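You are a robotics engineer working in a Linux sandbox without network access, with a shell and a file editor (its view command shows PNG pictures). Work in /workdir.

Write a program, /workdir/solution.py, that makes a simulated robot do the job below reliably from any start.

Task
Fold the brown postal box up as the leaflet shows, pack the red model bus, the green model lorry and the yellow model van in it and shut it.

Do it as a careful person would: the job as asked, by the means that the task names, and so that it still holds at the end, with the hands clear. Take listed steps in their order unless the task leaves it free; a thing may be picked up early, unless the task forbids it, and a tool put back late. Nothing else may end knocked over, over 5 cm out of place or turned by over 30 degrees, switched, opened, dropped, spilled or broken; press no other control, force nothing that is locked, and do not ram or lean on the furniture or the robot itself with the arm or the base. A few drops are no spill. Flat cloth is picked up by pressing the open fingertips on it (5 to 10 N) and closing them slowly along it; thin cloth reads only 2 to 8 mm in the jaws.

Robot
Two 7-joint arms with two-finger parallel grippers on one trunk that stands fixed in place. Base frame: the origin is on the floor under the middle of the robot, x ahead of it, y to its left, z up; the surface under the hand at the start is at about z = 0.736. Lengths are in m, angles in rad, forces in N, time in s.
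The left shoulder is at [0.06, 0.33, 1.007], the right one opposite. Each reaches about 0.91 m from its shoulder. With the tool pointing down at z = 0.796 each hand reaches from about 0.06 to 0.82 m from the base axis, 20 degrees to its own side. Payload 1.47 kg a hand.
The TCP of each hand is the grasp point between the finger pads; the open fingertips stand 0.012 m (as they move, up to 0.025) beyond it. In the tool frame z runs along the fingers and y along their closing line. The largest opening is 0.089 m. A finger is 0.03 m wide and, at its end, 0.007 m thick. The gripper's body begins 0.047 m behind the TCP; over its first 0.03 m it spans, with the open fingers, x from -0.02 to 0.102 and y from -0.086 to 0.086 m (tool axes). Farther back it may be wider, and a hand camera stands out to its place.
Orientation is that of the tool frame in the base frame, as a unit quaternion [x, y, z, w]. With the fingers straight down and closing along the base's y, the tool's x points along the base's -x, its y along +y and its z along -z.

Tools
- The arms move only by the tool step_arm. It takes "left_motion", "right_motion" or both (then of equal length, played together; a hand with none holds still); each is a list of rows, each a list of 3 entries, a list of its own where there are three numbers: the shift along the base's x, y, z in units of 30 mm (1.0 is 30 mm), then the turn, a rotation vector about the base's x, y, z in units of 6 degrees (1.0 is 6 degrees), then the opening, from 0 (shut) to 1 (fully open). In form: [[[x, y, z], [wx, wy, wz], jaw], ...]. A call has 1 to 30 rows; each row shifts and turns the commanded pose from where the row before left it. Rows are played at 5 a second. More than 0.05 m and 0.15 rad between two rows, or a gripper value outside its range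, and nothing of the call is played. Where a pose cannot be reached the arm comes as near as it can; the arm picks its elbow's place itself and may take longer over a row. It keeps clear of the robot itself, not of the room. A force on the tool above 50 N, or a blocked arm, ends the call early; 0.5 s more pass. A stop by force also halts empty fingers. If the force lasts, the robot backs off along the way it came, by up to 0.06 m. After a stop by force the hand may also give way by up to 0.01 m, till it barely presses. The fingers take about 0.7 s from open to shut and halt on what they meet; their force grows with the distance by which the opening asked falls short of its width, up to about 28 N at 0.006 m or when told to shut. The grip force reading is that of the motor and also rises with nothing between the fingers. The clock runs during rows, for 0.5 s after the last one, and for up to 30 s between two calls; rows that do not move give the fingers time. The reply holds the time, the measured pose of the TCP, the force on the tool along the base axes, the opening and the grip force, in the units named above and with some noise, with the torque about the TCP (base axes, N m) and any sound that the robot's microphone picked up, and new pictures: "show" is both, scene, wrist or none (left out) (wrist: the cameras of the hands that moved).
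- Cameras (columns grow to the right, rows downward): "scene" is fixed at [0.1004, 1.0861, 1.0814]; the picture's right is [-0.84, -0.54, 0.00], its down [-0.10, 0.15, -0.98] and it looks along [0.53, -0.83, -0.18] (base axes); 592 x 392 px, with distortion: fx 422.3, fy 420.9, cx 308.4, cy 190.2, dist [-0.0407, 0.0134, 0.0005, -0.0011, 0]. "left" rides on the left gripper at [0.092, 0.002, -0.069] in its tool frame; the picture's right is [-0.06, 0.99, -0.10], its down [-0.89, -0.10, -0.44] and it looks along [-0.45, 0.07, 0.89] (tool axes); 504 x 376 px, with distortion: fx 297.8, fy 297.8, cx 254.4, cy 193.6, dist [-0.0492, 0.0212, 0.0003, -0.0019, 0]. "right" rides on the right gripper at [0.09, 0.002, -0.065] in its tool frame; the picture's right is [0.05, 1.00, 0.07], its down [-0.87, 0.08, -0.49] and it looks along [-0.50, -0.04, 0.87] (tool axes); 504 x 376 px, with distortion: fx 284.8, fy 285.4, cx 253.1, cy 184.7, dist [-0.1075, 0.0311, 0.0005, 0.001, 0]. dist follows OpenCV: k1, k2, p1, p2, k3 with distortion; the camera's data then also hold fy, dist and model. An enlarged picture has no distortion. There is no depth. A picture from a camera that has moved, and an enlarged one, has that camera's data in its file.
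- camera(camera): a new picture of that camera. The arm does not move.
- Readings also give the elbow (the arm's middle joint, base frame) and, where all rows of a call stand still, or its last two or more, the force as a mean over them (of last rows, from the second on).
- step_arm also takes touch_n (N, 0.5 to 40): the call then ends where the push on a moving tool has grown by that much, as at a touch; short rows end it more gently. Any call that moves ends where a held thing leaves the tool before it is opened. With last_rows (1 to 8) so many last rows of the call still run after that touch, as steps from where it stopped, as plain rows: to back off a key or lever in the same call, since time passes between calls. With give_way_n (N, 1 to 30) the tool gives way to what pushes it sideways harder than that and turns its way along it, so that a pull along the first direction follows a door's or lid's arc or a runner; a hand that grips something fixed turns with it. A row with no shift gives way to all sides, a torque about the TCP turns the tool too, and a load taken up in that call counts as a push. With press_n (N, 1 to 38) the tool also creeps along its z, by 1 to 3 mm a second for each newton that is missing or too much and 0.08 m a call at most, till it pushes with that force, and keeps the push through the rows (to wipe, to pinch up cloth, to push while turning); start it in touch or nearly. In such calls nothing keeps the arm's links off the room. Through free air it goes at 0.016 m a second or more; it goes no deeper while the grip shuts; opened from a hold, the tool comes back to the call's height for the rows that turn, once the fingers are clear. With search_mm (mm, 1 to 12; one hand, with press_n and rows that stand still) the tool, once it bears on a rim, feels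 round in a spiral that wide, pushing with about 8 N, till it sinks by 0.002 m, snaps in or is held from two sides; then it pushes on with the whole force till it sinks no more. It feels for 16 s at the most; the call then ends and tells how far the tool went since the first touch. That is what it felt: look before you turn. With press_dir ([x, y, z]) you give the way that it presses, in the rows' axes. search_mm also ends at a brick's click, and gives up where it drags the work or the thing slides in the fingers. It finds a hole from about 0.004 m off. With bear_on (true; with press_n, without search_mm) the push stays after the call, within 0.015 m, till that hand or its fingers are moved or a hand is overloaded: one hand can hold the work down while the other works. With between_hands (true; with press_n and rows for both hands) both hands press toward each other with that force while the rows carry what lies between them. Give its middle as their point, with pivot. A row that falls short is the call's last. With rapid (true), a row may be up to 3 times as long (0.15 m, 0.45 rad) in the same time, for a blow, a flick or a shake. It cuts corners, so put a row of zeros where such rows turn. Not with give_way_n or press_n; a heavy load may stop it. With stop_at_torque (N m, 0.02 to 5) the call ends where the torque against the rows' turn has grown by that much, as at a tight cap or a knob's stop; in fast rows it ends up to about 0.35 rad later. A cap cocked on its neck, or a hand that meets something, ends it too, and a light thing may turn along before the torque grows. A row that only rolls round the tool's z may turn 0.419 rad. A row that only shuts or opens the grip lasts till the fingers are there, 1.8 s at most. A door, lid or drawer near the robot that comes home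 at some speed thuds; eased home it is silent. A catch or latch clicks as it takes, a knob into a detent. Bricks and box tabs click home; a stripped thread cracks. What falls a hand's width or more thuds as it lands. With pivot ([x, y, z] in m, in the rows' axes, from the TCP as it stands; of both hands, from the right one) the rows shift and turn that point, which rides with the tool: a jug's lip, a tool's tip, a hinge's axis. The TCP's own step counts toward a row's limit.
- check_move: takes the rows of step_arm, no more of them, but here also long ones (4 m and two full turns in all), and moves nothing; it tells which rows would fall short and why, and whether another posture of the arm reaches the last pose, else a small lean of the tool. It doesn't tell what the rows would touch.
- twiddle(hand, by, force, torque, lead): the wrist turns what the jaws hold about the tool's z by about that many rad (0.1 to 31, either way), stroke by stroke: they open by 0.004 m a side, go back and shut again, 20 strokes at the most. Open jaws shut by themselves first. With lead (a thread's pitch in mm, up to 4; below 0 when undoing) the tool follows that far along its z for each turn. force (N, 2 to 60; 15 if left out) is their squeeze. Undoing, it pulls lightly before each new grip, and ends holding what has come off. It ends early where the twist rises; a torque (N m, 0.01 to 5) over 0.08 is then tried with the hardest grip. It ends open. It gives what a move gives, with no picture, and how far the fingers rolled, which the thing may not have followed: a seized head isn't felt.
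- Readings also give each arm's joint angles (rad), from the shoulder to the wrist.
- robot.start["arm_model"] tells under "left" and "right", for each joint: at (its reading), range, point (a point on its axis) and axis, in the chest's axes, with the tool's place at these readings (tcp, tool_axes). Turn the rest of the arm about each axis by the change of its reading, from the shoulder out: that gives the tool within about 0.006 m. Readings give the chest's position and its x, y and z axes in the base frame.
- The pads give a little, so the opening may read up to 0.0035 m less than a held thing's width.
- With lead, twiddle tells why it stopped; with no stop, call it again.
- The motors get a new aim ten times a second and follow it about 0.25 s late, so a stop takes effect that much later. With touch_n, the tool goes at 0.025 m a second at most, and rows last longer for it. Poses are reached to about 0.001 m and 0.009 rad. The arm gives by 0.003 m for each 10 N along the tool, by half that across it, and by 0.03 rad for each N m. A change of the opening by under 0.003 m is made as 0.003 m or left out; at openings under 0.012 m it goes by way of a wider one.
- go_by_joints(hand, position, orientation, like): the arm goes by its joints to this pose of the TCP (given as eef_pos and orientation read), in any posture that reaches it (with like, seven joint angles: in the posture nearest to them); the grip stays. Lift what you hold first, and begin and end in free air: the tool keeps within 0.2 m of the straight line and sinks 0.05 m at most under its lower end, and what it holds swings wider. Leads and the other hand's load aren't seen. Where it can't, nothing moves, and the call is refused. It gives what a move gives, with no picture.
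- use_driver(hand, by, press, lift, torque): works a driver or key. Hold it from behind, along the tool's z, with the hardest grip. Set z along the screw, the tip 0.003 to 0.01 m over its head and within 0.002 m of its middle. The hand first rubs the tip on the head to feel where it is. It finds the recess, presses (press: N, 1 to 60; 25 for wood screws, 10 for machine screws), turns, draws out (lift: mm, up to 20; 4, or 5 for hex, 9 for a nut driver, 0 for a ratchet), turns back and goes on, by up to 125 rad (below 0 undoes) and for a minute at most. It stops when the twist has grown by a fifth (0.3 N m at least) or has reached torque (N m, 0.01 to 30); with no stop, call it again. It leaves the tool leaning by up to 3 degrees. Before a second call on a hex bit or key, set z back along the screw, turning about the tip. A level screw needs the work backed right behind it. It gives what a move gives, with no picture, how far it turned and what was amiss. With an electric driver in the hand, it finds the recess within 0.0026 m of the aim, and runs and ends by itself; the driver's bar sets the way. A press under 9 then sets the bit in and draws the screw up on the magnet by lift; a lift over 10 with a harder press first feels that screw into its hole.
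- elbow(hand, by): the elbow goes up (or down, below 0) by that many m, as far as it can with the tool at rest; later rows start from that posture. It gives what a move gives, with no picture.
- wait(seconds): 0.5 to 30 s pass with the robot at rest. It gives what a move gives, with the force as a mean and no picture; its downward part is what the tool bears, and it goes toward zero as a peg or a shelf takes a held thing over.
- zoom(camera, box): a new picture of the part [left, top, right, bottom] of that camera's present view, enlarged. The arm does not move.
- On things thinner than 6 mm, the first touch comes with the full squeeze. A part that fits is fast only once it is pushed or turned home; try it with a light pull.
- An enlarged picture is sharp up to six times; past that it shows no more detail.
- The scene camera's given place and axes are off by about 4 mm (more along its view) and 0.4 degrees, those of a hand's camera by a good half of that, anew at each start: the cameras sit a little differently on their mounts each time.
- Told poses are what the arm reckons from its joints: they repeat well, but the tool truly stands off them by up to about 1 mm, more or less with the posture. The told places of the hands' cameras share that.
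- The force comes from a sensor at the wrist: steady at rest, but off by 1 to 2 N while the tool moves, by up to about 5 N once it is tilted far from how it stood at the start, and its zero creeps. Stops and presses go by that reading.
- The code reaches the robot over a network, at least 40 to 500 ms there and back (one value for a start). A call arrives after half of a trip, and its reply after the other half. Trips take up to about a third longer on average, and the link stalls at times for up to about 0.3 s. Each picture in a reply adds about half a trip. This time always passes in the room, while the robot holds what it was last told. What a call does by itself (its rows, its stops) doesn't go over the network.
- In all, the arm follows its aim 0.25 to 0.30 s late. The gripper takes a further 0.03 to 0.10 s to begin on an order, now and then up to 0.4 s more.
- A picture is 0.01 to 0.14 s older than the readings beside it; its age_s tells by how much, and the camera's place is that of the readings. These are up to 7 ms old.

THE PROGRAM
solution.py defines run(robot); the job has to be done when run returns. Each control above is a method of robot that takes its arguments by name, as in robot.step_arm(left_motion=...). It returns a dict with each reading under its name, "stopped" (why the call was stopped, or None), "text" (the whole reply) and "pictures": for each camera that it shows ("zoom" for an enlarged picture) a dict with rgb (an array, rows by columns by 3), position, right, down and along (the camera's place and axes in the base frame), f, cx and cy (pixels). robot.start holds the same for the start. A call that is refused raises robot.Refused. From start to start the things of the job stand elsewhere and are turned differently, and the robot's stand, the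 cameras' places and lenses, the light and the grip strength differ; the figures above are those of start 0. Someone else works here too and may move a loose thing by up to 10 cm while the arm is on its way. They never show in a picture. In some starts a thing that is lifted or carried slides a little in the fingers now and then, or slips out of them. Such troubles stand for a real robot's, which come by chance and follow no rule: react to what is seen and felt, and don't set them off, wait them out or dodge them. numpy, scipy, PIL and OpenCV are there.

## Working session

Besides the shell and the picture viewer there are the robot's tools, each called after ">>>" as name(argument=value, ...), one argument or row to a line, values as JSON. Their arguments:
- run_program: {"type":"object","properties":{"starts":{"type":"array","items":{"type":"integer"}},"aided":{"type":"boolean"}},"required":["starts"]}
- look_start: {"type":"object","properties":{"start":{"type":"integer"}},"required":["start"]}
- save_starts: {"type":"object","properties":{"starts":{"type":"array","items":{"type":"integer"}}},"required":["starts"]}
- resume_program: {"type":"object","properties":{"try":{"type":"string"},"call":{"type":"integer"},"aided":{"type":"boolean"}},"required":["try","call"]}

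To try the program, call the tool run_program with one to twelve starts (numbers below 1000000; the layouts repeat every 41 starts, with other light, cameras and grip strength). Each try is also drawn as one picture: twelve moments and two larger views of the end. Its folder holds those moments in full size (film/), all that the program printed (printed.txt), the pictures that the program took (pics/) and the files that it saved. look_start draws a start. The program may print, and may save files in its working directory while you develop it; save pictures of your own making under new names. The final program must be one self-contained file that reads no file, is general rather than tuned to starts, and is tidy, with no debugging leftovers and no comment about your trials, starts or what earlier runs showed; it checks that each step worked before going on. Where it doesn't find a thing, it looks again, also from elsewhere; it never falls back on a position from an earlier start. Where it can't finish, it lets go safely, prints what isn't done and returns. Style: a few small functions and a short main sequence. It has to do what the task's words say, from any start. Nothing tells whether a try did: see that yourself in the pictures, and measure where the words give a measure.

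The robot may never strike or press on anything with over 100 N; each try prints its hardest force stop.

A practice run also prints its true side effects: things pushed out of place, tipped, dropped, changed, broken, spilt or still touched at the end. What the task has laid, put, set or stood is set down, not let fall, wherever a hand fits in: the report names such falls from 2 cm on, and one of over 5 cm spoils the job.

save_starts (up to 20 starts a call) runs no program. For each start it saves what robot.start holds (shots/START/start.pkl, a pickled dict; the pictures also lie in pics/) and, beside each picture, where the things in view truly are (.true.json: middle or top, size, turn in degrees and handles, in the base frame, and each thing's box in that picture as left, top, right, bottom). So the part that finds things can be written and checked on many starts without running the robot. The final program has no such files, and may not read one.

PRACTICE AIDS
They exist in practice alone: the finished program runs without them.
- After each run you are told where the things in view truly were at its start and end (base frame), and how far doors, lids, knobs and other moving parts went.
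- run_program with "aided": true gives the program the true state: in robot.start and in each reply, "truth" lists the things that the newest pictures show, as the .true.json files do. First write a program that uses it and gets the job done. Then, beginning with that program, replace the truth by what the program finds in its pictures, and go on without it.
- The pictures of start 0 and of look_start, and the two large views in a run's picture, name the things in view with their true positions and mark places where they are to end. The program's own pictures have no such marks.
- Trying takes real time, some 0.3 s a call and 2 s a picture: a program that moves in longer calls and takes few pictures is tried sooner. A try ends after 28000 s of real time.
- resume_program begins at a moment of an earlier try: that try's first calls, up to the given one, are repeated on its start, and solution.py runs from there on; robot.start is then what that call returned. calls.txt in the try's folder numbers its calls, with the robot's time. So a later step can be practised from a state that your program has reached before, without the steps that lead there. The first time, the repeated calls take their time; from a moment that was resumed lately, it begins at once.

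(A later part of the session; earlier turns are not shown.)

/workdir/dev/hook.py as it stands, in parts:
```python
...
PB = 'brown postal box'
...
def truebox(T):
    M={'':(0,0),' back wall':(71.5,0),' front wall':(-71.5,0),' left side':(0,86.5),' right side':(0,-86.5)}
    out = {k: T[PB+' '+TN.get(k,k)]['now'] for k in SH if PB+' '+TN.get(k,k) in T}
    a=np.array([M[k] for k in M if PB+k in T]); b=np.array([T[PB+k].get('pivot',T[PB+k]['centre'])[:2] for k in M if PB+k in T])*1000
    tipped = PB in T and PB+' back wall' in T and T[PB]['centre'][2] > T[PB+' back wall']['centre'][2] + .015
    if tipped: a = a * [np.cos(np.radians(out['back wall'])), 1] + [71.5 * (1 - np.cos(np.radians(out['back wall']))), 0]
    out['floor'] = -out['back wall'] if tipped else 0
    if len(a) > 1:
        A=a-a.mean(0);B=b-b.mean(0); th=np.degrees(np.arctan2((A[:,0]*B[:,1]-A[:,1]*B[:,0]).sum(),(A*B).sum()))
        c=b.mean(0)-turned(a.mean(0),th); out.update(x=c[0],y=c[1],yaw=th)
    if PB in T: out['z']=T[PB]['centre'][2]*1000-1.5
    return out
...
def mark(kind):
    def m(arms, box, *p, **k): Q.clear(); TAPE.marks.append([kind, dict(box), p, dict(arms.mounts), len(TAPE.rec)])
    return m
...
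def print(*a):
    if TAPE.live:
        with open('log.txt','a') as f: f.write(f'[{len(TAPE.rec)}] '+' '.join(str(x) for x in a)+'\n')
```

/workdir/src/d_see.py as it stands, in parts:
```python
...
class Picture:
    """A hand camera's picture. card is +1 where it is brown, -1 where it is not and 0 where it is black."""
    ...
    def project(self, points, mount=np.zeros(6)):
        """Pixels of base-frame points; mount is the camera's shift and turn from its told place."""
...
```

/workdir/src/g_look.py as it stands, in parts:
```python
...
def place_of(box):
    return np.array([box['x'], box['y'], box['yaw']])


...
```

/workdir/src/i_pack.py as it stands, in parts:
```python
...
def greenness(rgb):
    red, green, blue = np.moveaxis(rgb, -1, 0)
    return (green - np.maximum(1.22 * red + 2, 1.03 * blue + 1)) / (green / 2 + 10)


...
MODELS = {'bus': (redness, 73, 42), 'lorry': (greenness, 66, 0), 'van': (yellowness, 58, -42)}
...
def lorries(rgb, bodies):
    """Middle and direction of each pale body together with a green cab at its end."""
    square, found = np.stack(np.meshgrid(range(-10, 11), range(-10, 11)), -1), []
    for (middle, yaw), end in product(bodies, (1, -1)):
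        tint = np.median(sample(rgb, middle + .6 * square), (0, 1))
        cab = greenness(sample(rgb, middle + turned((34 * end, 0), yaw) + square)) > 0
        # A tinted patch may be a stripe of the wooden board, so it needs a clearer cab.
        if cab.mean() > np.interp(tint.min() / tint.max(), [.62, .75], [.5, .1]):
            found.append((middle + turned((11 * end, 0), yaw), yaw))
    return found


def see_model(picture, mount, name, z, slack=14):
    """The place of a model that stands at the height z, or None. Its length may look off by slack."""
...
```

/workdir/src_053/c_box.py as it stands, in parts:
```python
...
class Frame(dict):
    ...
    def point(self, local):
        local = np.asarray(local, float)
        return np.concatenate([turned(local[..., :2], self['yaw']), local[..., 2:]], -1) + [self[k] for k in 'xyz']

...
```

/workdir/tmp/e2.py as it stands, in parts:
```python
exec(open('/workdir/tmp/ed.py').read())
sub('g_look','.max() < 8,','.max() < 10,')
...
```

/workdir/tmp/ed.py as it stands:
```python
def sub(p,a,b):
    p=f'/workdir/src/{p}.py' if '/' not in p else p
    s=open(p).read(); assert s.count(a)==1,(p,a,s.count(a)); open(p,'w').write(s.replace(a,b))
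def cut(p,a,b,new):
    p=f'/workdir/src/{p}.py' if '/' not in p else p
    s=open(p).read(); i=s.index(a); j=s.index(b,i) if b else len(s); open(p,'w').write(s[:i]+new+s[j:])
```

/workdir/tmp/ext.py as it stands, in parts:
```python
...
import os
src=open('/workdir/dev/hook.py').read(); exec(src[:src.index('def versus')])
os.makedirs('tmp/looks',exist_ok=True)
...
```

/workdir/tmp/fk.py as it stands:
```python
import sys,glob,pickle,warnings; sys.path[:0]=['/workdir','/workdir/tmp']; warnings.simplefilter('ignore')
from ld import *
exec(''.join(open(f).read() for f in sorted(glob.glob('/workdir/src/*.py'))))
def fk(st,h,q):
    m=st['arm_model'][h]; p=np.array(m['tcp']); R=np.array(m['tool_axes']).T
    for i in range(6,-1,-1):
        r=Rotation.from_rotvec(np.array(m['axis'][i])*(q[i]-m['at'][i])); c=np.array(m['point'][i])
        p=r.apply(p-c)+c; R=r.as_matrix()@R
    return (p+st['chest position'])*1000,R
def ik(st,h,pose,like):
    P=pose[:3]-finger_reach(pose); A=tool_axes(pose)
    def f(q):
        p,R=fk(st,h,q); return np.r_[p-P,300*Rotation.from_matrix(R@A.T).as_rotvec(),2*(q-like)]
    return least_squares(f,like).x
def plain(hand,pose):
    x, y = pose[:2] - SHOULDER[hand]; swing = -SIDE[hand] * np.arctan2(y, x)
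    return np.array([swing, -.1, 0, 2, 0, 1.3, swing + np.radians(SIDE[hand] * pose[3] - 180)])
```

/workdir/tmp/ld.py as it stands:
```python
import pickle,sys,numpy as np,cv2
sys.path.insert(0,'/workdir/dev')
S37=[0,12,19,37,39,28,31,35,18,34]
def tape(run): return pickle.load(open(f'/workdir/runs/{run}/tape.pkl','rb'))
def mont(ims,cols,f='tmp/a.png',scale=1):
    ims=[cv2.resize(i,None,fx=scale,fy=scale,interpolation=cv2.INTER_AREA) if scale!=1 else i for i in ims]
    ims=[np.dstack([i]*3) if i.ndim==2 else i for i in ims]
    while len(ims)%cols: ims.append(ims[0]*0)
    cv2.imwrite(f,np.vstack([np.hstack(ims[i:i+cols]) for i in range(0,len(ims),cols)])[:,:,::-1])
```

```bash
cd /workdir && python3 - <<'E'
exec(open('/workdir/tmp/fk.py').read())
st,rec=tape('053_start44'); p=Picture('right',rec[478][2]['pictures']['right']); z0=[t for t in st['truth'] if t['name']=='brown postal box'][0]['centre'][2]*1000-1.5
print(see_model(p,np.zeros(6),'van',z0+9,55),[t['centre'] for t in rec[478][2]['truth'] if 'van' in t['name']])
E
time python3 tmp/t13.py 047 050 051
```

```text
{'x': np.float64(408.30556335449216), 'y': np.float64(71.00342712402343), 'z': 745.5, 'yaw': 121.60750007629395} [[0.411, 0.072, 0.768]]
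047_start11 321 lorry 55 [22.  1.]; 047_start23 270 lorry 55 [29.  0.]; 047_start25 278 lorry pick None; 047_start30 272 van pick None; 047_start30 302 lorry pick None; 050_start44 348 van pick None; 050_start71 307 van pick None; 050_start71 309 van pick None; 050_start71 352 lorry pick None; 050_start71 354 lorry pick None; 050_start75 339 van 55 [20.  9.]; 050_start75 369 van pick None; 050_start75 371 van pick None; 050_start79 303 van pick None; 51_start100 325 lorry 55 [21.  2.]; 51_start100 381 bus 55 [66. 21.]; 51_start100 407 bus 14 [66. 26.]; 51_start100 407 bus 55 [66. 26.]; 51_start100 421 van pick None; 51_start100 423 van pick None; 51_start106 353 lorry 55 [ 96. 515.]; 51_start106 383 lorry 55 [ 87. 519.]; 51_start121 282 lorry 55 [24.  0.]; 51_start121 300 lorry 55 [24.  0.]; 51_start121 317 lorry 55 [24.  0.]; 51_start121 321 lorry pick None; 051_start82 382 van pick None; 051_start82 384 van pick None; 051_start87 361 van pick None; 051_start91 374 van pick None; 051_start93 353 van 55 [30.  3.]; 051_start93 361 lorry pick None; 051_start93 378 van 55 [30.  3.]; 051_start93 385 lorry 55 [24.  4.]; 051_start93 391 lorry pick None; 051_start93 402 van 55 [30.  2.]; 051_start93 426 van 55 [30.  2.]; 051_start93 453 lorry 55 [23.  3.]
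[(('bus', 'pick', True), 44), (('bus', 14, False), 1), (('bus', 14, None), 155), (('bus', 14, True), 120), (('bus', 55, False), 2), (('bus', 55, None), 151), (('bus', 55, True), 123), (('lorry', 'pick', None), 7), (('lorry', 'pick', True), 44), (('lorry', 14, None), 155), (('lorry', 14, True), 121), (('lorry', 55, False), 10), (('lorry', 55, None), 141), (('lorry', 55, True), 125), (('van', 'pick', None), 13), (('van', 'pick', True), 37), (('van', 14, None), 154), (('van', 14, True), 122), (('van', 55, False), 5), (('van', 55, None), 130), (('van', 55, True), 141)]
real	1m4.584s
user	1m50.637s
sys	0m12.826s
```

```bash
cd /workdir && python3 - <<'E'
exec(open('/workdir/tmp/fk.py').read())
st,rec=tape('051_start106'); z0=[t for t in st['truth'] if t['name']=='brown postal box'][0]['centre'][2]*1000-1.5
ims=[]
for c in (353,383):
    p=Picture('right',rec[c-1][2]['pictures']['right']); s=see_model(p,np.zeros(6),'lorry',z0+9,55); print(s,p.eye)
    im=np.array(p.data['rgb']).copy(); cv2.circle(im,tuple(p.project(s.point([0,0,22])).astype(int).tolist()),25,(255,0,255),2); ims.append(im)
mont(ims,2)
E
```

```text
{'x': np.float64(340.85517578125), 'y': np.float64(-359.36206893920894), 'z': 742.5, 'yaw': 176.633544921875} [ 432.3 -158.3 1033.3]
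{'x': np.float64(350.23451232910156), 'y': np.float64(-360.88620491027837), 'z': 742.5, 'yaw': 175.2363510131836} [ 432.  -157.7 1032.7]
```

View /workdir/tmp/a.png

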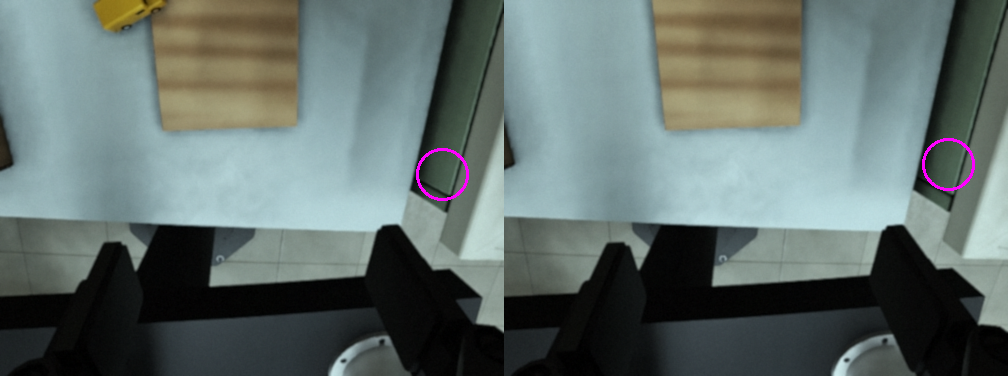

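```bash
cd /workdir && cat > tmp/t27.py <<'E'
exec(open('/workdir/tmp/fk.py').read())
from multiprocessing import Pool
_roofs=roofs; LAST=[0]
def roofs(mark,length,slack=14):
    r=_roofs(mark,length,slack)
    if r:
        x,y=r[0][0].astype(int); w=mark[max(y-10,0):y+10,max(x-10,0):x+10]; LAST[0]=np.percentile(w[w<1],90) if length!=43 else np.nan
    return r
def one(d):
    o=[]
    st,rec=tape(d.split('/')[-1]); z0=[t for t in st['truth'] if t['name']=='brown postal box'][0]['centre'][2]*1000-1.5
    for i,(n,k,r) in enumerate(rec):
        if n!='camera' or not('find_m' in r['where'] or '048' in d and rec[i-1][2]['right_width']>.08): continue
        p=Picture('right',r['pictures']['right']); T={t['name'].split()[-1]:t for t in r['truth']}
        c=lambda n:np.array(T[n]['centre'])*1000 if n in T else np.zeros(3)
        for n in MODELS:
            s=see_model(p,np.zeros(6),n,z0+9,55)
            if s: o.append((n,np.linalg.norm(place_of(s)[:2]-c(n)[:2])<45,LAST[0],d[-11:],i+1))
    return o
R=sum(Pool(2).map(one,sorted(sum([glob.glob(f'/workdir/runs/{a}_start*') for a in sys.argv[1:]],[]))),[])
for n in MODELS:
    print(n,np.nanpercentile([r[2] for r in R if r[0]==n and r[1]],[0,2,10,50]).round(3),[(round(r[2],3),*r[3:]) for r in R if r[0]==n and not r[1]])
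E
python3 tmp/t27.py 046 047 048 049 050 051 053
```

```text
bus [0.016 0.049 0.082 0.134] [(np.float32(-0.01), '51_start100', 381), (np.float32(-0.014), '51_start100', 407)]
lorry [0.091 0.163 0.23  0.568] [(np.float32(0.051), '51_start106', 353), (np.float32(0.053), '51_start106', 383)]
van [-0.072 -0.014  0.021  0.139] []
```

```bash
cd /workdir && cat > tmp/e3.py <<'E'
exec(open('/workdir/tmp/ed.py').read())
sub('i_pack','/ (green / 2 + 10)\n','/ (green / 2 + 10) - .1\n')
sub('i_pack','+ square)) > 0','+ square)) > -.1')
sub('/workdir/dev/hook.py',"T[PB]['centre'][2] > T[PB+' back wall']['centre'][2] + .015","T[PB].get('tilt', 0) > 15")
E
python3 tmp/e3.py; python3 tmp/t27.py 048 051; python3 tmp/t12.py; python3 - <<'E'
exec(open('/workdir/tmp/fk.py').read())
st,rec=tape('053_start154')
for t in rec[300][2]['truth']:
    if t['name'] in ('brown postal box','brown postal box back wall','brown postal box front wall'): print(t)
E
cat tmp/t14.py tmp/t9.py
```

```text
bus [0.016 0.049 0.096 0.144] [(np.float32(-0.01), '51_start100', 381), (np.float32(-0.014), '51_start100', 407)]
lorry [0.12  0.202 0.427 0.485] []
van [-0.034 -0.018  0.025  0.124] []
bus/end/F/-=2 bus/end/F/ok=1 bus/end/N/bad=2 bus/side/F/ok=3 bus/side/N/ok=2 bus/up/F/ok=36 bus/up/N/ok=17 lorry/down/F/ok=2 lorry/down/N/ok=2 lorry/end/F/-=1 lorry/end/N/-=1 lorry/up/F/-=2 lorry/up/F/ok=30 lorry/up/N/ok=21 van/side/F/-=1 van/side/F/ok=3 van/side/N/ok=3 van/up/F/ok=22 van/up/N/ok=19
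{'name': 'brown postal box', 'centre': [0.396, 0.147, 0.788], 'size': [0.173, 0.143, 0.003], 'yaw': -90.0, 'tilt': 32, 'foot_top_z': [0.749, 0.827]}
{'name': 'brown postal box front wall', 'centre': [0.348, 0.147, 0.847], 'moves': 'turns', 'axis': [0.0, 1.0, 0.0], 'pivot': [0.335, 0.147, 0.825], 'now': 89.4, 'shut_open': [90.0, 0.0]}
exec(open('/workdir/tmp/fk.py').read())
import json,os
def chain(st,h,q):
    m=st['arm_model'][h]; P=np.array(m['point'],float); A=np.array(m['axis'],float)
    for i in range(7):
        r=Rotation.from_rotvec(A[i]*(q[i]-m['at'][i])); P[i+1:]=r.apply(P[i+1:]-P[i])+P[i] if i<6 else P[7:]; A[i+1:]=r.apply(A[i+1:]) if i<6 else A[7:]
    return (P+st['chest position'])*1000,A
D={}
for d in sorted(glob.glob('/workdir/runs/04[4-79]_start*')+glob.glob('/workdir/runs/05*_start*')):
    run=d.split('/')[-1]
    try: st,rec=tape(run); marks,(edge,room)=pickle.load(open(d+'/marks.pkl','rb'))
    except Exception as e: continue
    sw=None
    for r in [st]+[r for _,_,r in rec]:
        for t in r.get('truth') or []:
            if 'switch' in t['name'] and 'tent' in t['name']: sw=np.array(t['centre'])*1000
    rows=[(i+1,r['where'],*chain(st,'right',r['right_joint angles']),'forearm' in r['text'],'blocked' in r['text']) for i,(n,k,r) in enumerate(rec) if 'right_joint angles' in r and n!='camera']
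    D[run]=(sw,edge,room,rows,marks)
pickle.dump(D,open('/workdir/tmp/D.pkl','wb'))
exec(open('/workdir/tmp/fk.py').read())
from multiprocessing import Pool
D=pickle.load(open('/workdir/tmp/D.pkl','rb')); L={int(r.split('start')[1])%41:v for r,v in D.items() if v[4]}
def one(s):
    sw,edge,room,rows,marks=L[s]; T=Table(edge,room); now=place_of(marks[0][1]); o=f'{s:2d}'
    for st in (SIDES,FRONT,BACK,WINGS,SHUT):
        g=best_place(T,st,now); mv=not strain(T,st,now)<max(strain(T,st,g)+7,1)
        if mv: now=g
        cl=T.clearance(placed(now,np.vstack([st.outline,st.room]))).min()
        az=(-(placed(now,st.right)-SHOULDER['right'])@turned((0,1),33)).max()
        o+=f" | {','.join(map(str,now.round().astype(int))) if mv else '':11s} c{cl:3.0f} a{az:4.0f} r{max(overreach(h,placed(now,getattr(st,h))) for h in SIDE):3.0f}"
    return o
print('\n'.join(Pool(2).map(one,sorted(L))))
```

```bash
cd /workdir && ./mk2 0 && echo built && grep -c DROP solution.py
```

```text
built
0
```

>>> run_program(
  starts=[195,152,123,85,53,65,42,43,101,52,104,76],
  aided=true,
)

```text
start 195: the simulator could not run this start; take another

start 152: the simulator could not run this start; take another

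start 123: the simulator could not run this start; take another

start 85: the simulator could not run this start; take another

start 53: the simulator could not run this start; take another

start 65: the simulator could not run this start; take another

start 42: the simulator could not run this start; take another

start 43: the simulator could not run this start; take another

start 101: the simulator could not run this start; take another

start 52: the simulator could not run this start; take another

start 104: the simulator could not run this start; take another

start 76: the simulator could not run this start; take another
```

```bash
cd /workdir; ls -d runs/054* 2>/dev/null | head -3; ls runs/054_start195 2>/dev/null; df -h . /tmp | cat; free -m; du -sh tmp runs; ps aux --sort=-%mem | head -5 | cut -c1-150; python3 -c "import solution; print('imports')"
```

```text
Filesystem      Size  Used Avail Use% Mounted on
/dev/vda        252G   11G   71G  14% /
/dev/vda        252G   11G   71G  14% /
               total        used        free      shared  buff/cache   available
Mem:            3984         373        1614          13        2243        3611
Swap:              0           0           0
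705M	tmp
8.5G	runs
USER       PID %CPU %MEM    VSZ   RSS TTY      STAT START   TIME COMMAND
root         1  0.4  0.3  67280 14700 ?        S<Ll 10:47   2:19 /process_api --firecracker-init --addr 0.0.0.0:2024 --max-ws-buffer-size 32768 --bloc
agent      450  0.0  0.1   6004  4968 ?        Ss   10:47   0:00 bash /dev/fd/3
agent    12240  0.0  0.1   7112  4232 ?        R    19:53   0:00 ps aux --sort=-%mem
imports
```

>>> run_program(
  starts=[195],
  aided=true,
)

```text
start 195: the program ran to its end; ended at 1007 s after 421 calls; force stops 0; side effects: none; picture: runs/055_start195/film.png
truly, at the start (base frame, m): brown postal box middle [0.387, 0.222, 0.75], turned -4.0 degrees; red model bus middle [0.453, -0.161, 0.768], turned -2.0 degrees; brown postal box inside top [0.387, 0.223, 0.752], turned -4.0 degrees; green model lorry middle [0.413, -0.102, 0.768], turned -111.0 degrees; yellow model van middle [0.376, -0.067, 0.768], turned 91.0 degrees; brown postal box back wall middle [0.393, 0.319, 0.75], turned to -0.0 degrees (shut 90.0, open 0.0); brown postal box right back ear middle [0.505, 0.311, 0.75], turned to 0.0 degrees (shut 90.0, open 0.0); brown postal box lid middle [0.399, 0.41, 0.75], turned to 0.0 degrees (shut 90.0, open 0.0); brown postal box right lid wing middle [0.5, 0.407, 0.75], turned to 0.0 degrees (shut 90.0, open 0.0); brown postal box right side middle [0.499, 0.215, 0.75], turned to -0.0 degrees (shut 90.0, open 0.0); brown postal box left back ear middle [0.282, 0.325, 0.75], turned to 0.0 degrees (shut 90.0, open 0.0); model board middle [0.405, -0.114, 0.753], turned -134.0 degrees; brown postal box left lid wing middle [0.298, 0.42, 0.75], turned to 0.0 degrees (shut 90.0, open 0.0); brown postal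 box left side middle [0.275, 0.229, 0.75], turned to -0.0 degrees (shut 90.0, open 0.0); brown postal box lid flap middle [0.405, 0.498, 0.75], turned to 0.0 degrees (shut 90.0, open 0.0); brown postal box front wall middle [0.381, 0.124, 0.75], turned to -0.0 degrees (shut 90.0, open 0.0)
truly, at the end (base frame, m): brown postal box left lid wing middle [0.428, 0.232, 0.779], turned to 98.5 degrees (shut 90.0, open 0.0); brown postal box right lid wing middle [0.429, 0.074, 0.779], turned to 99.6 degrees (shut 90.0, open 0.0); brown postal box left side middle [0.425, 0.24, 0.776], turned to 90.0 degrees (shut 90.0, open 0.0); brown postal box right side middle [0.426, 0.066, 0.776], turned to 89.5 degrees (shut 90.0, open 0.0); brown postal box lid middle [0.431, 0.153, 0.798], turned to 92.7 degrees (shut 90.0, open 0.0); brown postal box back wall middle [0.497, 0.154, 0.776], turned to 89.8 degrees (shut 90.0, open 0.0); brown postal box wall top middle [0.357, 0.153, 0.801], turned to 87.0 degrees (shut 90.0, open 0.0); brown postal box inner wall middle [0.361, 0.153, 0.776], turned to 92.2 degrees (shut 90.0, open 0.0); brown postal box lid flap middle [0.365, 0.153, 0.774], turned to 87.4 degrees (shut 90.0, open 0.0); brown postal box front wall middle [0.354, 0.153, 0.776], turned to 89.4 degrees (shut 90.0, open 0.0); model board middle [0.405, -0.114, 0.753], turned -134.0 degrees; postal box leaflet middle [0.749, 0.573, 0.881], turned -87.0 degrees
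truly, parts that move: brown postal box back wall turns from 90 (shut) to 0 (open) degrees: -0 at the start, -0.4 to 90.5 on the way, 89.8 at the end; brown postal box right back ear turns from 90 (shut) to 0 (open) degrees: 0 at the start, -50.8 to 160.3 on the way, 89.6 at the end; brown postal box lid turns from 90 (shut) to 0 (open) degrees: 0 at the start, -0.6 to 92.7 on the way, 92.7 at the end; brown postal box right lid wing turns from 90 (shut) to 0 (open) degrees: 0 at the start, 0 to 169.5 on the way, 99.6 at the end; brown postal box right side turns from 90 (shut) to 0 (open) degrees: -0 at the start, -0 to 152.6 on the way, 89.5 at the end; brown postal box left back ear turns from 90 (shut) to 0 (open) degrees: 0 at the start, -29.6 to 158.9 on the way, 89.6 at the end; brown postal box left lid wing turns from 90 (shut) to 0 (open) degrees: 0 at the start, 0 to 167.8 on the way, 98.5 at the end; brown postal box left side turns from 90 (shut) to 0 (open) degrees: -0 at the start, -0 to 147.3 on the way, 90 at the end
```

>>> run_program(
  starts=[152,123,85,53,65,42,43,101,52,104,76],
  aided=true,
)

```text
start 152: the program ran to its end; ended at 1126 s after 493 calls; force stops 0; side effects: none; picture: runs/056_start152/film.png
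truly, at the start (base frame, m): brown postal box middle [0.437, 0.216, 0.733], turned -89.0 degrees; red model bus middle [0.379, -0.11, 0.752], turned -100.0 degrees; brown postal box inside top [0.439, 0.216, 0.734], turned -89.0 degrees; green model lorry middle [0.45, -0.128, 0.752], turned 63.0 degrees; yellow model van middle [0.333, -0.073, 0.752], turned -106.0 degrees; light tent light switch middle [0.432, -0.366, 0.835], turned to -10.0 degrees (shut -10.0, open 10.0); model board middle [0.38, -0.091, 0.736], turned -119.0 degrees; brown postal box right side middle [0.439, 0.104, 0.733], turned to -0.0 degrees (shut 90.0, open 0.0); brown postal box front wall middle [0.34, 0.214, 0.733], turned to -0.0 degrees (shut 90.0, open 0.0); brown postal box right front ear middle [0.341, 0.102, 0.733], turned to -0.0 degrees (shut 90.0, open 0.0); brown postal box back wall middle [0.534, 0.218, 0.733], turned to -0.0 degrees (shut 90.0, open 0.0); brown postal box right back ear middle [0.536, 0.106, 0.733], turned to 0.0 degrees (shut 90.0, open 0.0); brown postal box wall top middle [0.311, 0.214, 0.733], turned to -0.0 degrees (shut 90.0, open 0.0); brown postal box inner wall middle [0.282, 0.213, 0.733], turned to -0.0 degrees (shut 90.0, open 0.0); brown postal box left side middle [0.435, 0.328, 0.733], turned to -0.0 degrees (shut 90.0, open 0.0); brown postal box left front ear middle [0.337, 0.326, 0.733], turned to -0.0 degrees (shut 90.0, open 0.0)
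truly, at the end (base frame, m): brown postal box left lid wing middle [0.431, 0.236, 0.764], turned to 97.6 degrees (shut 90.0, open 0.0); brown postal box right lid wing middle [0.43, 0.076, 0.764], turned to 96.3 degrees (shut 90.0, open 0.0); brown postal box left side middle [0.426, 0.243, 0.758], turned to 89.4 degrees (shut 90.0, open 0.0); brown postal box right side middle [0.426, 0.069, 0.758], turned to 89.5 degrees (shut 90.0, open 0.0); brown postal box lid middle [0.433, 0.156, 0.783], turned to 93.2 degrees (shut 90.0, open 0.0); brown postal box back wall middle [0.499, 0.156, 0.758], turned to 87.6 degrees (shut 90.0, open 0.0); brown postal box wall top middle [0.358, 0.156, 0.784], turned to 86.7 degrees (shut 90.0, open 0.0); brown postal box lid flap middle [0.366, 0.156, 0.761], turned to 86.5 degrees (shut 90.0, open 0.0); brown postal box inner wall middle [0.361, 0.156, 0.759], turned to 92.5 degrees (shut 90.0, open 0.0); brown postal box front wall middle [0.354, 0.156, 0.758], turned to 89.4 degrees (shut 90.0, open 0.0); model board middle [0.38, -0.091, 0.736], turned -119.0 degrees; postal box leaflet middle [0.7, 0.61, 0.864], turned -83.0 degrees
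truly, parts that move: light tent light switch turns from -10 (shut) to 10 (open) degrees: -10 at the start, -10 to -10 on the way, -10 at the end; brown postal box right side turns from 90 (shut) to 0 (open) degrees: -0 at the start, -0 to 151.5 on the way, 89.5 at the end; brown postal box front wall turns from 90 (shut) to 0 (open) degrees: -0 at the start, -0 to 90.6 on the way, 89.4 at the end; brown postal box right front ear turns from 90 (shut) to 0 (open) degrees: -0 at the start, -46.7 to 157.8 on the way, 89.6 at the end; brown postal box back wall turns from 90 (shut) to 0 (open) degrees: -0 at the start, -0.1 to 90.5 on the way, 87.6 at the end; brown postal box right back ear turns from 90 (shut) to 0 (open) degrees: 0 at the start, -46.7 to 159.5 on the way, 89.4 at the end; brown postal box wall top turns from 90 (shut) to 0 (open) degrees: -0 at the start, -0.6 to 88.1 on the way, 86.7 at the end; brown postal box inner wall turns from 90 (shut) to 0 (open) degrees: -0 at the start, -0 to 139.6 on the way, 92.5 at the end

start 123: the program ran to its end; ended at 1012 s after 421 calls; force stops 0; side effects: none; picture: runs/056_start123/film.png
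truly, at the start (base frame, m): brown postal box middle [0.596, 0.17, 0.738], turned -88.0 degrees; red model bus middle [0.505, -0.164, 0.755], turned -89.0 degrees; brown postal box inside top [0.597, 0.17, 0.739], turned -88.0 degrees; green model lorry middle [0.561, -0.149, 0.756], turned 75.0 degrees; yellow model van middle [0.455, -0.15, 0.756], turned -73.0 degrees; brown postal box left side middle [0.593, 0.282, 0.738], turned to -0.0 degrees (shut 90.0, open 0.0); brown postal box left front ear middle [0.495, 0.279, 0.738], turned to -0.0 degrees (shut 90.0, open 0.0); brown postal box front wall middle [0.499, 0.167, 0.738], turned to -0.0 degrees (shut 90.0, open 0.0); brown postal box wall top middle [0.47, 0.167, 0.738], turned to -0.0 degrees (shut 90.0, open 0.0); brown postal box inner wall middle [0.441, 0.166, 0.738], turned to -0.0 degrees (shut 90.0, open 0.0); brown postal box left back ear middle [0.689, 0.285, 0.738], turned to 0.0 degrees (shut 90.0, open 0.0); brown postal box back wall middle [0.693, 0.173, 0.738], turned to -0.0 degrees (shut 90.0, open 0.0); model board middle [0.5, -0.164, 0.741], turned -89.0 degrees; brown postal box right side middle [0.599, 0.058, 0.738], turned to -0.0 degrees (shut 90.0, open 0.0); brown postal box right front ear middle [0.501, 0.056, 0.738], turned to -0.0 degrees (shut 90.0, open 0.0); brown postal box right back ear middle [0.696, 0.061, 0.738], turned to 0.0 degrees (shut 90.0, open 0.0)
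truly, at the end (base frame, m): brown postal box left lid wing middle [0.469, 0.231, 0.769], turned to 97.5 degrees (shut 90.0, open 0.0); brown postal box right lid wing middle [0.453, 0.073, 0.769], turned to 97.3 degrees (shut 90.0, open 0.0); brown postal box left side middle [0.466, 0.239, 0.764], turned to 89.4 degrees (shut 90.0, open 0.0); brown postal box right side middle [0.448, 0.066, 0.764], turned to 89.4 degrees (shut 90.0, open 0.0); brown postal box lid middle [0.464, 0.152, 0.789], turned to 92.7 degrees (shut 90.0, open 0.0); brown postal box wall top middle [0.389, 0.16, 0.789], turned to 85.7 degrees (shut 90.0, open 0.0); brown postal box back wall middle [0.529, 0.145, 0.764], turned to 87.6 degrees (shut 90.0, open 0.0); brown postal box lid flap middle [0.397, 0.159, 0.767], turned to 87.0 degrees (shut 90.0, open 0.0); brown postal box inner wall middle [0.393, 0.159, 0.764], turned to 93.5 degrees (shut 90.0, open 0.0); brown postal box front wall middle [0.385, 0.16, 0.764], turned to 89.4 degrees (shut 90.0, open 0.0); model board middle [0.501, -0.164, 0.741], turned -89.0 degrees
truly, parts that move: brown postal box left side turns from 90 (shut) to 0 (open) degrees: -0 at the start, -0 to 147.7 on the way, 89.4 at the end; brown postal box left front ear turns from 90 (shut) to 0 (open) degrees: -0 at the start, -31.4 to 159.2 on the way, 89.6 at the end; brown postal box front wall turns from 90 (shut) to 0 (open) degrees: -0 at the start, -0 to 90.6 on the way, 89.4 at the end; brown postal box wall top turns from 90 (shut) to 0 (open) degrees: -0 at the start, -0.4 to 86.6 on the way, 85.7 at the end; brown postal box inner wall turns from 90 (shut) to 0 (open) degrees: -0 at the start, -0.8 to 144.7 on the way, 93.5 at the end;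 brown postal box left back ear turns from 90 (shut) to 0 (open) degrees: 0 at the start, -31.4 to 159.7 on the way, 89.4 at the end; brown postal box back wall turns from 90 (shut) to 0 (open) degrees: -0 at the start, -0.2 to 90.5 on the way, 87.6 at the end; brown postal box right side turns from 90 (shut) to 0 (open) degrees: -0 at the start, -0 to 147 on the way, 89.4 at the end

start 85: the program ran to its end; ended at 974 s after 415 calls; force stops 0; side effects: none; picture: runs/056_start85/film.png
truly, at the start (base frame, m): brown postal box middle [0.434, 0.306, 0.738], turned 31.0 degrees; red model bus middle [0.365, -0.087, 0.756], turned 135.0 degrees; brown postal box inside top [0.434, 0.307, 0.739], turned 31.0 degrees; green model lorry middle [0.44, -0.045, 0.757], turned -26.0 degrees; yellow model van middle [0.474, -0.003, 0.757], turned -170.0 degrees; brown postal box back wall middle [0.384, 0.389, 0.738], turned to -0.0 degrees (shut 90.0, open 0.0); brown postal box left back ear middle [0.289, 0.33, 0.738], turned to 0.0 degrees (shut 90.0, open 0.0); model board middle [0.429, -0.04, 0.741], turned 129.0 degrees; brown postal box left side middle [0.339, 0.247, 0.738], turned to -0.0 degrees (shut 90.0, open 0.0); brown postal box lid middle [0.336, 0.467, 0.738], turned to 0.0 degrees (shut 90.0, open 0.0); brown postal box right back ear middle [0.48, 0.446, 0.738], turned to 0.0 degrees (shut 90.0, open 0.0); brown postal box right side middle [0.53, 0.364, 0.738], turned to -0.0 degrees (shut 90.0, open 0.0); brown postal box left lid wing middle [0.248, 0.418, 0.738], turned to 0.0 degrees (shut 90.0, open 0.0); brown postal box front wall middle [0.485, 0.222, 0.738], turned to -0.0 degrees (shut 90.0, open 0.0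); brown postal box right lid wing middle [0.421, 0.522, 0.738], turned to 0.0 degrees (shut 90.0, open 0.0); brown postal box left front ear middle [0.389, 0.164, 0.738], turned to -0.0 degrees (shut 90.0, open 0.0)
truly, at the end (base frame, m): brown postal box left back ear middle [0.385, 0.246, 0.763], turned to 89.4 degrees (shut 90.0, open 0.0); brown postal box right lid wing middle [0.374, 0.096, 0.769], turned to 99.6 degrees (shut 90.0, open 0.0); brown postal box lid middle [0.348, 0.17, 0.788], turned to 93.0 degrees (shut 90.0, open 0.0); brown postal box right side middle [0.373, 0.087, 0.763], turned to 89.4 degrees (shut 90.0, open 0.0); brown postal box back wall middle [0.41, 0.194, 0.763], turned to 87.6 degrees (shut 90.0, open 0.0); brown postal box left lid wing middle [0.317, 0.243, 0.769], turned to 97.9 degrees (shut 90.0, open 0.0); brown postal box left side middle [0.311, 0.249, 0.763], turned to 89.6 degrees (shut 90.0, open 0.0); model board middle [0.429, -0.04, 0.741], turned 129.0 degrees; brown postal box wall top middle [0.278, 0.143, 0.789], turned to 86.1 degrees (shut 90.0, open 0.0); brown postal box lid flap middle [0.286, 0.146, 0.766], turned to 86.7 degrees (shut 90.0, open 0.0); brown postal box inner wall middle [0.281, 0.144, 0.764], turned to 93.1 degrees (shut 90.0, open 0.0); brown postal box front wall middle [0.275, 0.142, 0.763], turned to 89.4 degrees (shut 90.0, open 0.0)
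truly, parts that move: brown postal box back wall turns from 90 (shut) to 0 (open) degrees: -0 at the start, -0.8 to 90.5 on the way, 87.6 at the end; brown postal box left back ear turns from 90 (shut) to 0 (open) degrees: 0 at the start, -36 to 160.1 on the way, 89.4 at the end; brown postal box left side turns from 90 (shut) to 0 (open) degrees: -0 at the start, -0 to 148.8 on the way, 89.6 at the end; brown postal box lid turns from 90 (shut) to 0 (open) degrees: 0 at the start, -0.5 to 93 on the way, 93 at the end; brown postal box right back ear turns from 90 (shut) to 0 (open) degrees: 0 at the start, -44.2 to 160.1 on the way, 89.4 at the end; brown postal box right side turns from 90 (shut) to 0 (open) degrees: -0 at the start, -0 to 150.8 on the way, 89.4 at the end; brown postal box left lid wing turns from 90 (shut) to 0 (open) degrees: 0 at the start, 0 to 167.4 on the way, 97.9 at the end; brown postal box front wall turns from 90 (shut) to 0 (open) degrees: -0 at the start, -0 to 90.6 on the way, 89.4 at the end

start 53: the program ran to its end; ended at 24 s after 11 calls; force stops 0; side effects: none; picture: runs/056_start53/film.png
truly, at the start (base frame, m): brown postal box middle [0.572, 0.149, 0.747], turned -91.0 degrees; red model bus middle [0.661, -0.153, 0.765], turned -123.0 degrees; brown postal box inside top [0.573, 0.149, 0.748], turned -91.0 degrees; green model lorry middle [0.547, -0.069, 0.764], turned -135.0 degrees; yellow model van middle [0.622, -0.097, 0.765], turned -63.0 degrees; camera power switch middle [0.366, -0.679, 0.972], turned to -10.0 degrees (shut -10.0, open 10.0); camera shot button middle [0.375, -0.744, 0.971], slid to -0.0 (shut 0.0, open 0.003); camera middle [0.382, -0.709, 0.897], turned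 -83.0 degrees; light tent turntable switch middle [0.534, -0.764, 0.849], turned to -10.0 degrees (shut -10.0, open 10.0); light tent middle [0.711, -0.59, 1.049], turned -90.0 degrees; light tent turntable middle [0.691, -0.59, 0.854], turned to 0.0 degrees (shut 0.0, open 360.0); toy car middle [0.412, -0.93, 0.855], turned -85.0 degrees; brown postal box inner wall middle [0.417, 0.151, 0.747], turned to -0.0 degrees (shut 90.0, open 0.0); brown postal box wall top middle [0.446, 0.151, 0.747], turned to -0.0 degrees (shut 90.0, open 0.0); brown postal box left front ear middle [0.476, 0.262, 0.747], turned to -0.0 degrees (shut 90.0, open 0.0); glazed vase middle [0.593, -0.927, 0.893], turned 175.0 degrees
truly, at the end (base frame, m): brown postal box middle [0.572, 0.149, 0.747], turned -91.0 degrees; red model bus middle [0.661, -0.153, 0.765], turned -123.0 degrees; brown postal box inside top [0.573, 0.149, 0.748], turned -91.0 degrees; green model lorry middle [0.547, -0.069, 0.764], turned -135.0 degrees; yellow model van middle [0.622, -0.097, 0.765], turned -63.0 degrees; camera power switch middle [0.366, -0.679, 0.972], turned to -10.0 degrees (shut -10.0, open 10.0); camera middle [0.382, -0.709, 0.897], turned -83.0 degrees; light tent turntable switch middle [0.548, -0.729, 0.849], turned to -10.0 degrees (shut -10.0, open 10.0); brown postal box inner wall middle [0.417, 0.151, 0.747], turned to -0.0 degrees (shut 90.0, open 0.0); brown postal box left front ear middle [0.476, 0.262, 0.747], turned to -0.0 degrees (shut 90.0, open 0.0); brown postal box wall top middle [0.446, 0.151, 0.747], turned to -0.0 degrees (shut 90.0, open 0.0); brown postal box front wall middle [0.474, 0.15, 0.747], turned to -0.0 degrees (shut 90.0, open 0.0); brown postal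 box left side middle [0.573, 0.261, 0.747], turned to -0.0 degrees (shut 90.0, open 0.0); brown postal box right front ear middle [0.473, 0.038, 0.747], turned to -0.0 degrees (shut 90.0, open 0.0); props drawer middle [0.465, -0.523, 0.677], slid to 0.0615 (shut 0.0, open 0.328); toy car middle [0.412, -0.93, 0.855], turned -85.0 degrees
truly, parts that move: camera power switch turns from -10 (shut) to 10 (open) degrees: -10 at the start, -10 to -10 on the way, -10 at the end; camera shot button slides from 0 (shut) to 3 (open) mm: -0 at the start, -0 to -0 on the way, -0 at the end; light tent turntable switch turns from -10 (shut) to 10 (open) degrees: -10 at the start, -10 to -10 on the way, -10 at the end; light tent turntable turns from 0 (shut) to 360 (open) degrees: 0 at the start, -0.1 to 0 on the way, -0.1 at the end; brown postal box inner wall turns from 90 (shut) to 0 (open) degrees: -0 at the start, -0 to -0 on the way, -0 at the end; brown postal box wall top turns from 90 (shut) to 0 (open) degrees: -0 at the start, -0 to -0 on the way, -0 at the end; brown postal box left front ear turns from 90 (shut) to 0 (open) degrees: -0 at the start, -0 to -0 on the way, -0 at the end; brown postal box left side turns from 90 (shut) to 0 (open) degrees: -0 at the start, -0 to -0 on the way, -0 at the end

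start 65: the program ran to its end; ended at 895 s after 368 calls; force stops 0; side effects: none; picture: runs/056_start65/film.png
truly, at the start (base frame, m): brown postal box middle [0.572, 0.155, 0.735], turned -87.0 degrees; red model bus middle [0.422, -0.133, 0.753], turned -94.0 degrees; brown postal box inside top [0.574, 0.155, 0.737], turned -87.0 degrees; green model lorry middle [0.473, -0.162, 0.753], turned 81.0 degrees; yellow model van middle [0.54, -0.132, 0.754], turned -126.0 degrees; model board middle [0.489, -0.154, 0.738], turned 90.0 degrees; brown postal box front wall middle [0.475, 0.149, 0.735], turned to -0.0 degrees (shut 90.0, open 0.0); brown postal box wall top middle [0.446, 0.148, 0.735], turned to -0.0 degrees (shut 90.0, open 0.0); brown postal box left front ear middle [0.468, 0.261, 0.735], turned to -0.0 degrees (shut 90.0, open 0.0); brown postal box left side middle [0.566, 0.267, 0.735], turned to -0.0 degrees (shut 90.0, open 0.0); brown postal box inner wall middle [0.418, 0.146, 0.735], turned to -0.0 degrees (shut 90.0, open 0.0); brown postal box right front ear middle [0.481, 0.037, 0.735], turned to -0.0 degrees (shut 90.0, open 0.0); brown postal box right side middle [0.578, 0.043, 0.735], turned to -0.0 degrees (shut 90.0, open 0.0); brown postal box back wall middle [0.669, 0.16, 0.735], turned to -0.0 degrees (shut 90.0, open 0.0); brown postal box left back ear middle [0.662, 0.272, 0.735], turned to 0.0 degrees (shut 90.0, open 0.0); brown postal box right back ear middle [0.675, 0.048, 0.735], turned to 0.0 degrees (shut 90.0, open 0.0)
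truly, at the end (base frame, m): brown postal box right lid wing middle [0.411, 0.051, 0.766], turned to 97.6 degrees (shut 90.0, open 0.0); brown postal box left lid wing middle [0.411, 0.21, 0.766], turned to 96.7 degrees (shut 90.0, open 0.0); brown postal box right side middle [0.407, 0.043, 0.761], turned to 89.5 degrees (shut 90.0, open 0.0); brown postal box left side middle [0.407, 0.217, 0.761], turned to 89.9 degrees (shut 90.0, open 0.0); brown postal box lid middle [0.414, 0.13, 0.785], turned to 93.0 degrees (shut 90.0, open 0.0); brown postal box back wall middle [0.48, 0.13, 0.761], turned to 87.6 degrees (shut 90.0, open 0.0); brown postal box wall top middle [0.338, 0.13, 0.786], turned to 85.3 degrees (shut 90.0, open 0.0); brown postal box lid flap middle [0.347, 0.13, 0.764], turned to 86.7 degrees (shut 90.0, open 0.0); brown postal box inner wall middle [0.342, 0.13, 0.762], turned to 93.9 degrees (shut 90.0, open 0.0); brown postal box front wall middle [0.335, 0.13, 0.761], turned to 89.5 degrees (shut 90.0, open 0.0); model board middle [0.488, -0.154, 0.738], turned 90.0 degrees
truly, parts that move: brown postal box front wall turns from 90 (shut) to 0 (open) degrees: -0 at the start, -0 to 90.6 on the way, 89.5 at the end; brown postal box wall top turns from 90 (shut) to 0 (open) degrees: -0 at the start, -0.5 to 86.7 on the way, 85.3 at the end; brown postal box left front ear turns from 90 (shut) to 0 (open) degrees: -0 at the start, -36.7 to 158.5 on the way, 89.6 at the end; brown postal box left side turns from 90 (shut) to 0 (open) degrees: -0 at the start, -0 to 148.9 on the way, 89.9 at the end; brown postal box inner wall turns from 90 (shut) to 0 (open) degrees: -0 at the start, -0 to 141.4 on the way, 93.9 at the end; brown postal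 box right front ear turns from 90 (shut) to 0 (open) degrees: -0 at the start, -28.1 to 159.8 on the way, 89.6 at the end; brown postal box right side turns from 90 (shut) to 0 (open) degrees: -0 at the start, -0 to 146.9 on the way, 89.5 at the end; brown postal box back wall turns from 90 (shut) to 0 (open) degrees: -0 at the start, -0.6 to 90.5 on the way, 87.6 at the end

start 42: the program ran to its end; ended at 971 s after 411 calls; force stops 0; side effects: none; picture: runs/056_start42/film.png
truly, at the start (base frame, m): brown postal box middle [0.415, 0.256, 0.749], turned -71.0 degrees; red model bus middle [0.52, 0.014, 0.766], turned 96.0 degrees; brown postal box inside top [0.416, 0.256, 0.75], turned -71.0 degrees; green model lorry middle [0.457, -0.014, 0.766], turned 43.0 degrees; yellow model van middle [0.395, 0.018, 0.767], turned -97.0 degrees; brown postal box left back ear middle [0.469, 0.393, 0.749], turned to 0.0 degrees (shut 90.0, open 0.0); brown postal box left side middle [0.378, 0.362, 0.749], turned to -0.0 degrees (shut 90.0, open 0.0); brown postal box back wall middle [0.506, 0.288, 0.749], turned to -0.0 degrees (shut 90.0, open 0.0); brown postal box left lid wing middle [0.563, 0.415, 0.749], turned to 0.0 degrees (shut 90.0, open 0.0); model board middle [0.45, 0.0, 0.751], turned -92.0 degrees; brown postal box left front ear middle [0.286, 0.329, 0.749], turned to -0.0 degrees (shut 90.0, open 0.0); brown postal box lid middle [0.593, 0.318, 0.749], turned to 0.0 degrees (shut 90.0, open 0.0); brown postal box front wall middle [0.323, 0.224, 0.749], turned to -0.0 degrees (shut 90.0, open 0.0); brown postal box wall top middle [0.296, 0.214, 0.749], turned to -0.0 degrees (shut 90.0, open 0.0); brown postal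 box right back ear middle [0.543, 0.182, 0.749], turned to 0.0 degrees (shut 90.0, open 0.0); brown postal box right side middle [0.452, 0.15, 0.749], turned to -0.0 degrees (shut 90.0, open 0.0)
truly, at the end (base frame, m): brown postal box lid middle [0.452, 0.207, 0.797], turned to 92.5 degrees (shut 90.0, open 0.0); brown postal box left lid wing middle [0.459, 0.286, 0.778], turned to 97.5 degrees (shut 90.0, open 0.0); brown postal box left side middle [0.457, 0.294, 0.774], turned to 89.5 degrees (shut 90.0, open 0.0); brown postal box wall top middle [0.379, 0.216, 0.8], turned to 84.9 degrees (shut 90.0, open 0.0); brown postal box back wall middle [0.518, 0.199, 0.774], turned to 89.6 degrees (shut 90.0, open 0.0); brown postal box right lid wing middle [0.44, 0.127, 0.778], turned to 94.6 degrees (shut 90.0, open 0.0); brown postal box right side middle [0.436, 0.121, 0.774], turned to 89.5 degrees (shut 90.0, open 0.0); model board middle [0.45, 0.0, 0.751], turned -92.0 degrees; brown postal box lid flap middle [0.386, 0.215, 0.774], turned to 87.6 degrees (shut 90.0, open 0.0); brown postal box inner wall middle [0.383, 0.215, 0.775], turned to 94.3 degrees (shut 90.0, open 0.0); brown postal box front wall middle [0.376, 0.216, 0.774], turned to 89.5 degrees (shut 90.0, open 0.0)
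truly, parts that move: brown postal box left back ear turns from 90 (shut) to 0 (open) degrees: 0 at the start, -34.6 to 158 on the way, 89.6 at the end; brown postal box left side turns from 90 (shut) to 0 (open) degrees: -0 at the start, -0 to 148.5 on the way, 89.5 at the end; brown postal box back wall turns from 90 (shut) to 0 (open) degrees: -0 at the start, -0.7 to 90.5 on the way, 89.6 at the end; brown postal box left lid wing turns from 90 (shut) to 0 (open) degrees: 0 at the start, 0 to 169.3 on the way, 97.5 at the end; brown postal box left front ear turns from 90 (shut) to 0 (open) degrees: -0 at the start, -34.7 to 160 on the way, 89.6 at the end; brown postal box lid turns from 90 (shut) to 0 (open) degrees: 0 at the start, 0 to 92.5 on the way, 92.5 at the end; brown postal box front wall turns from 90 (shut) to 0 (open) degrees: -0 at the start, -0 to 90.5 on the way, 89.5 at the end; brown postal box wall top turns from 90 (shut) to 0 (open) degrees: -0 at the start, -1.8 to 86.3 on the way, 84.9 at the end

start 43: the program ran to its end; ended at 903 s after 401 calls; force stops 0; side effects: none; picture: runs/056_start43/film.png
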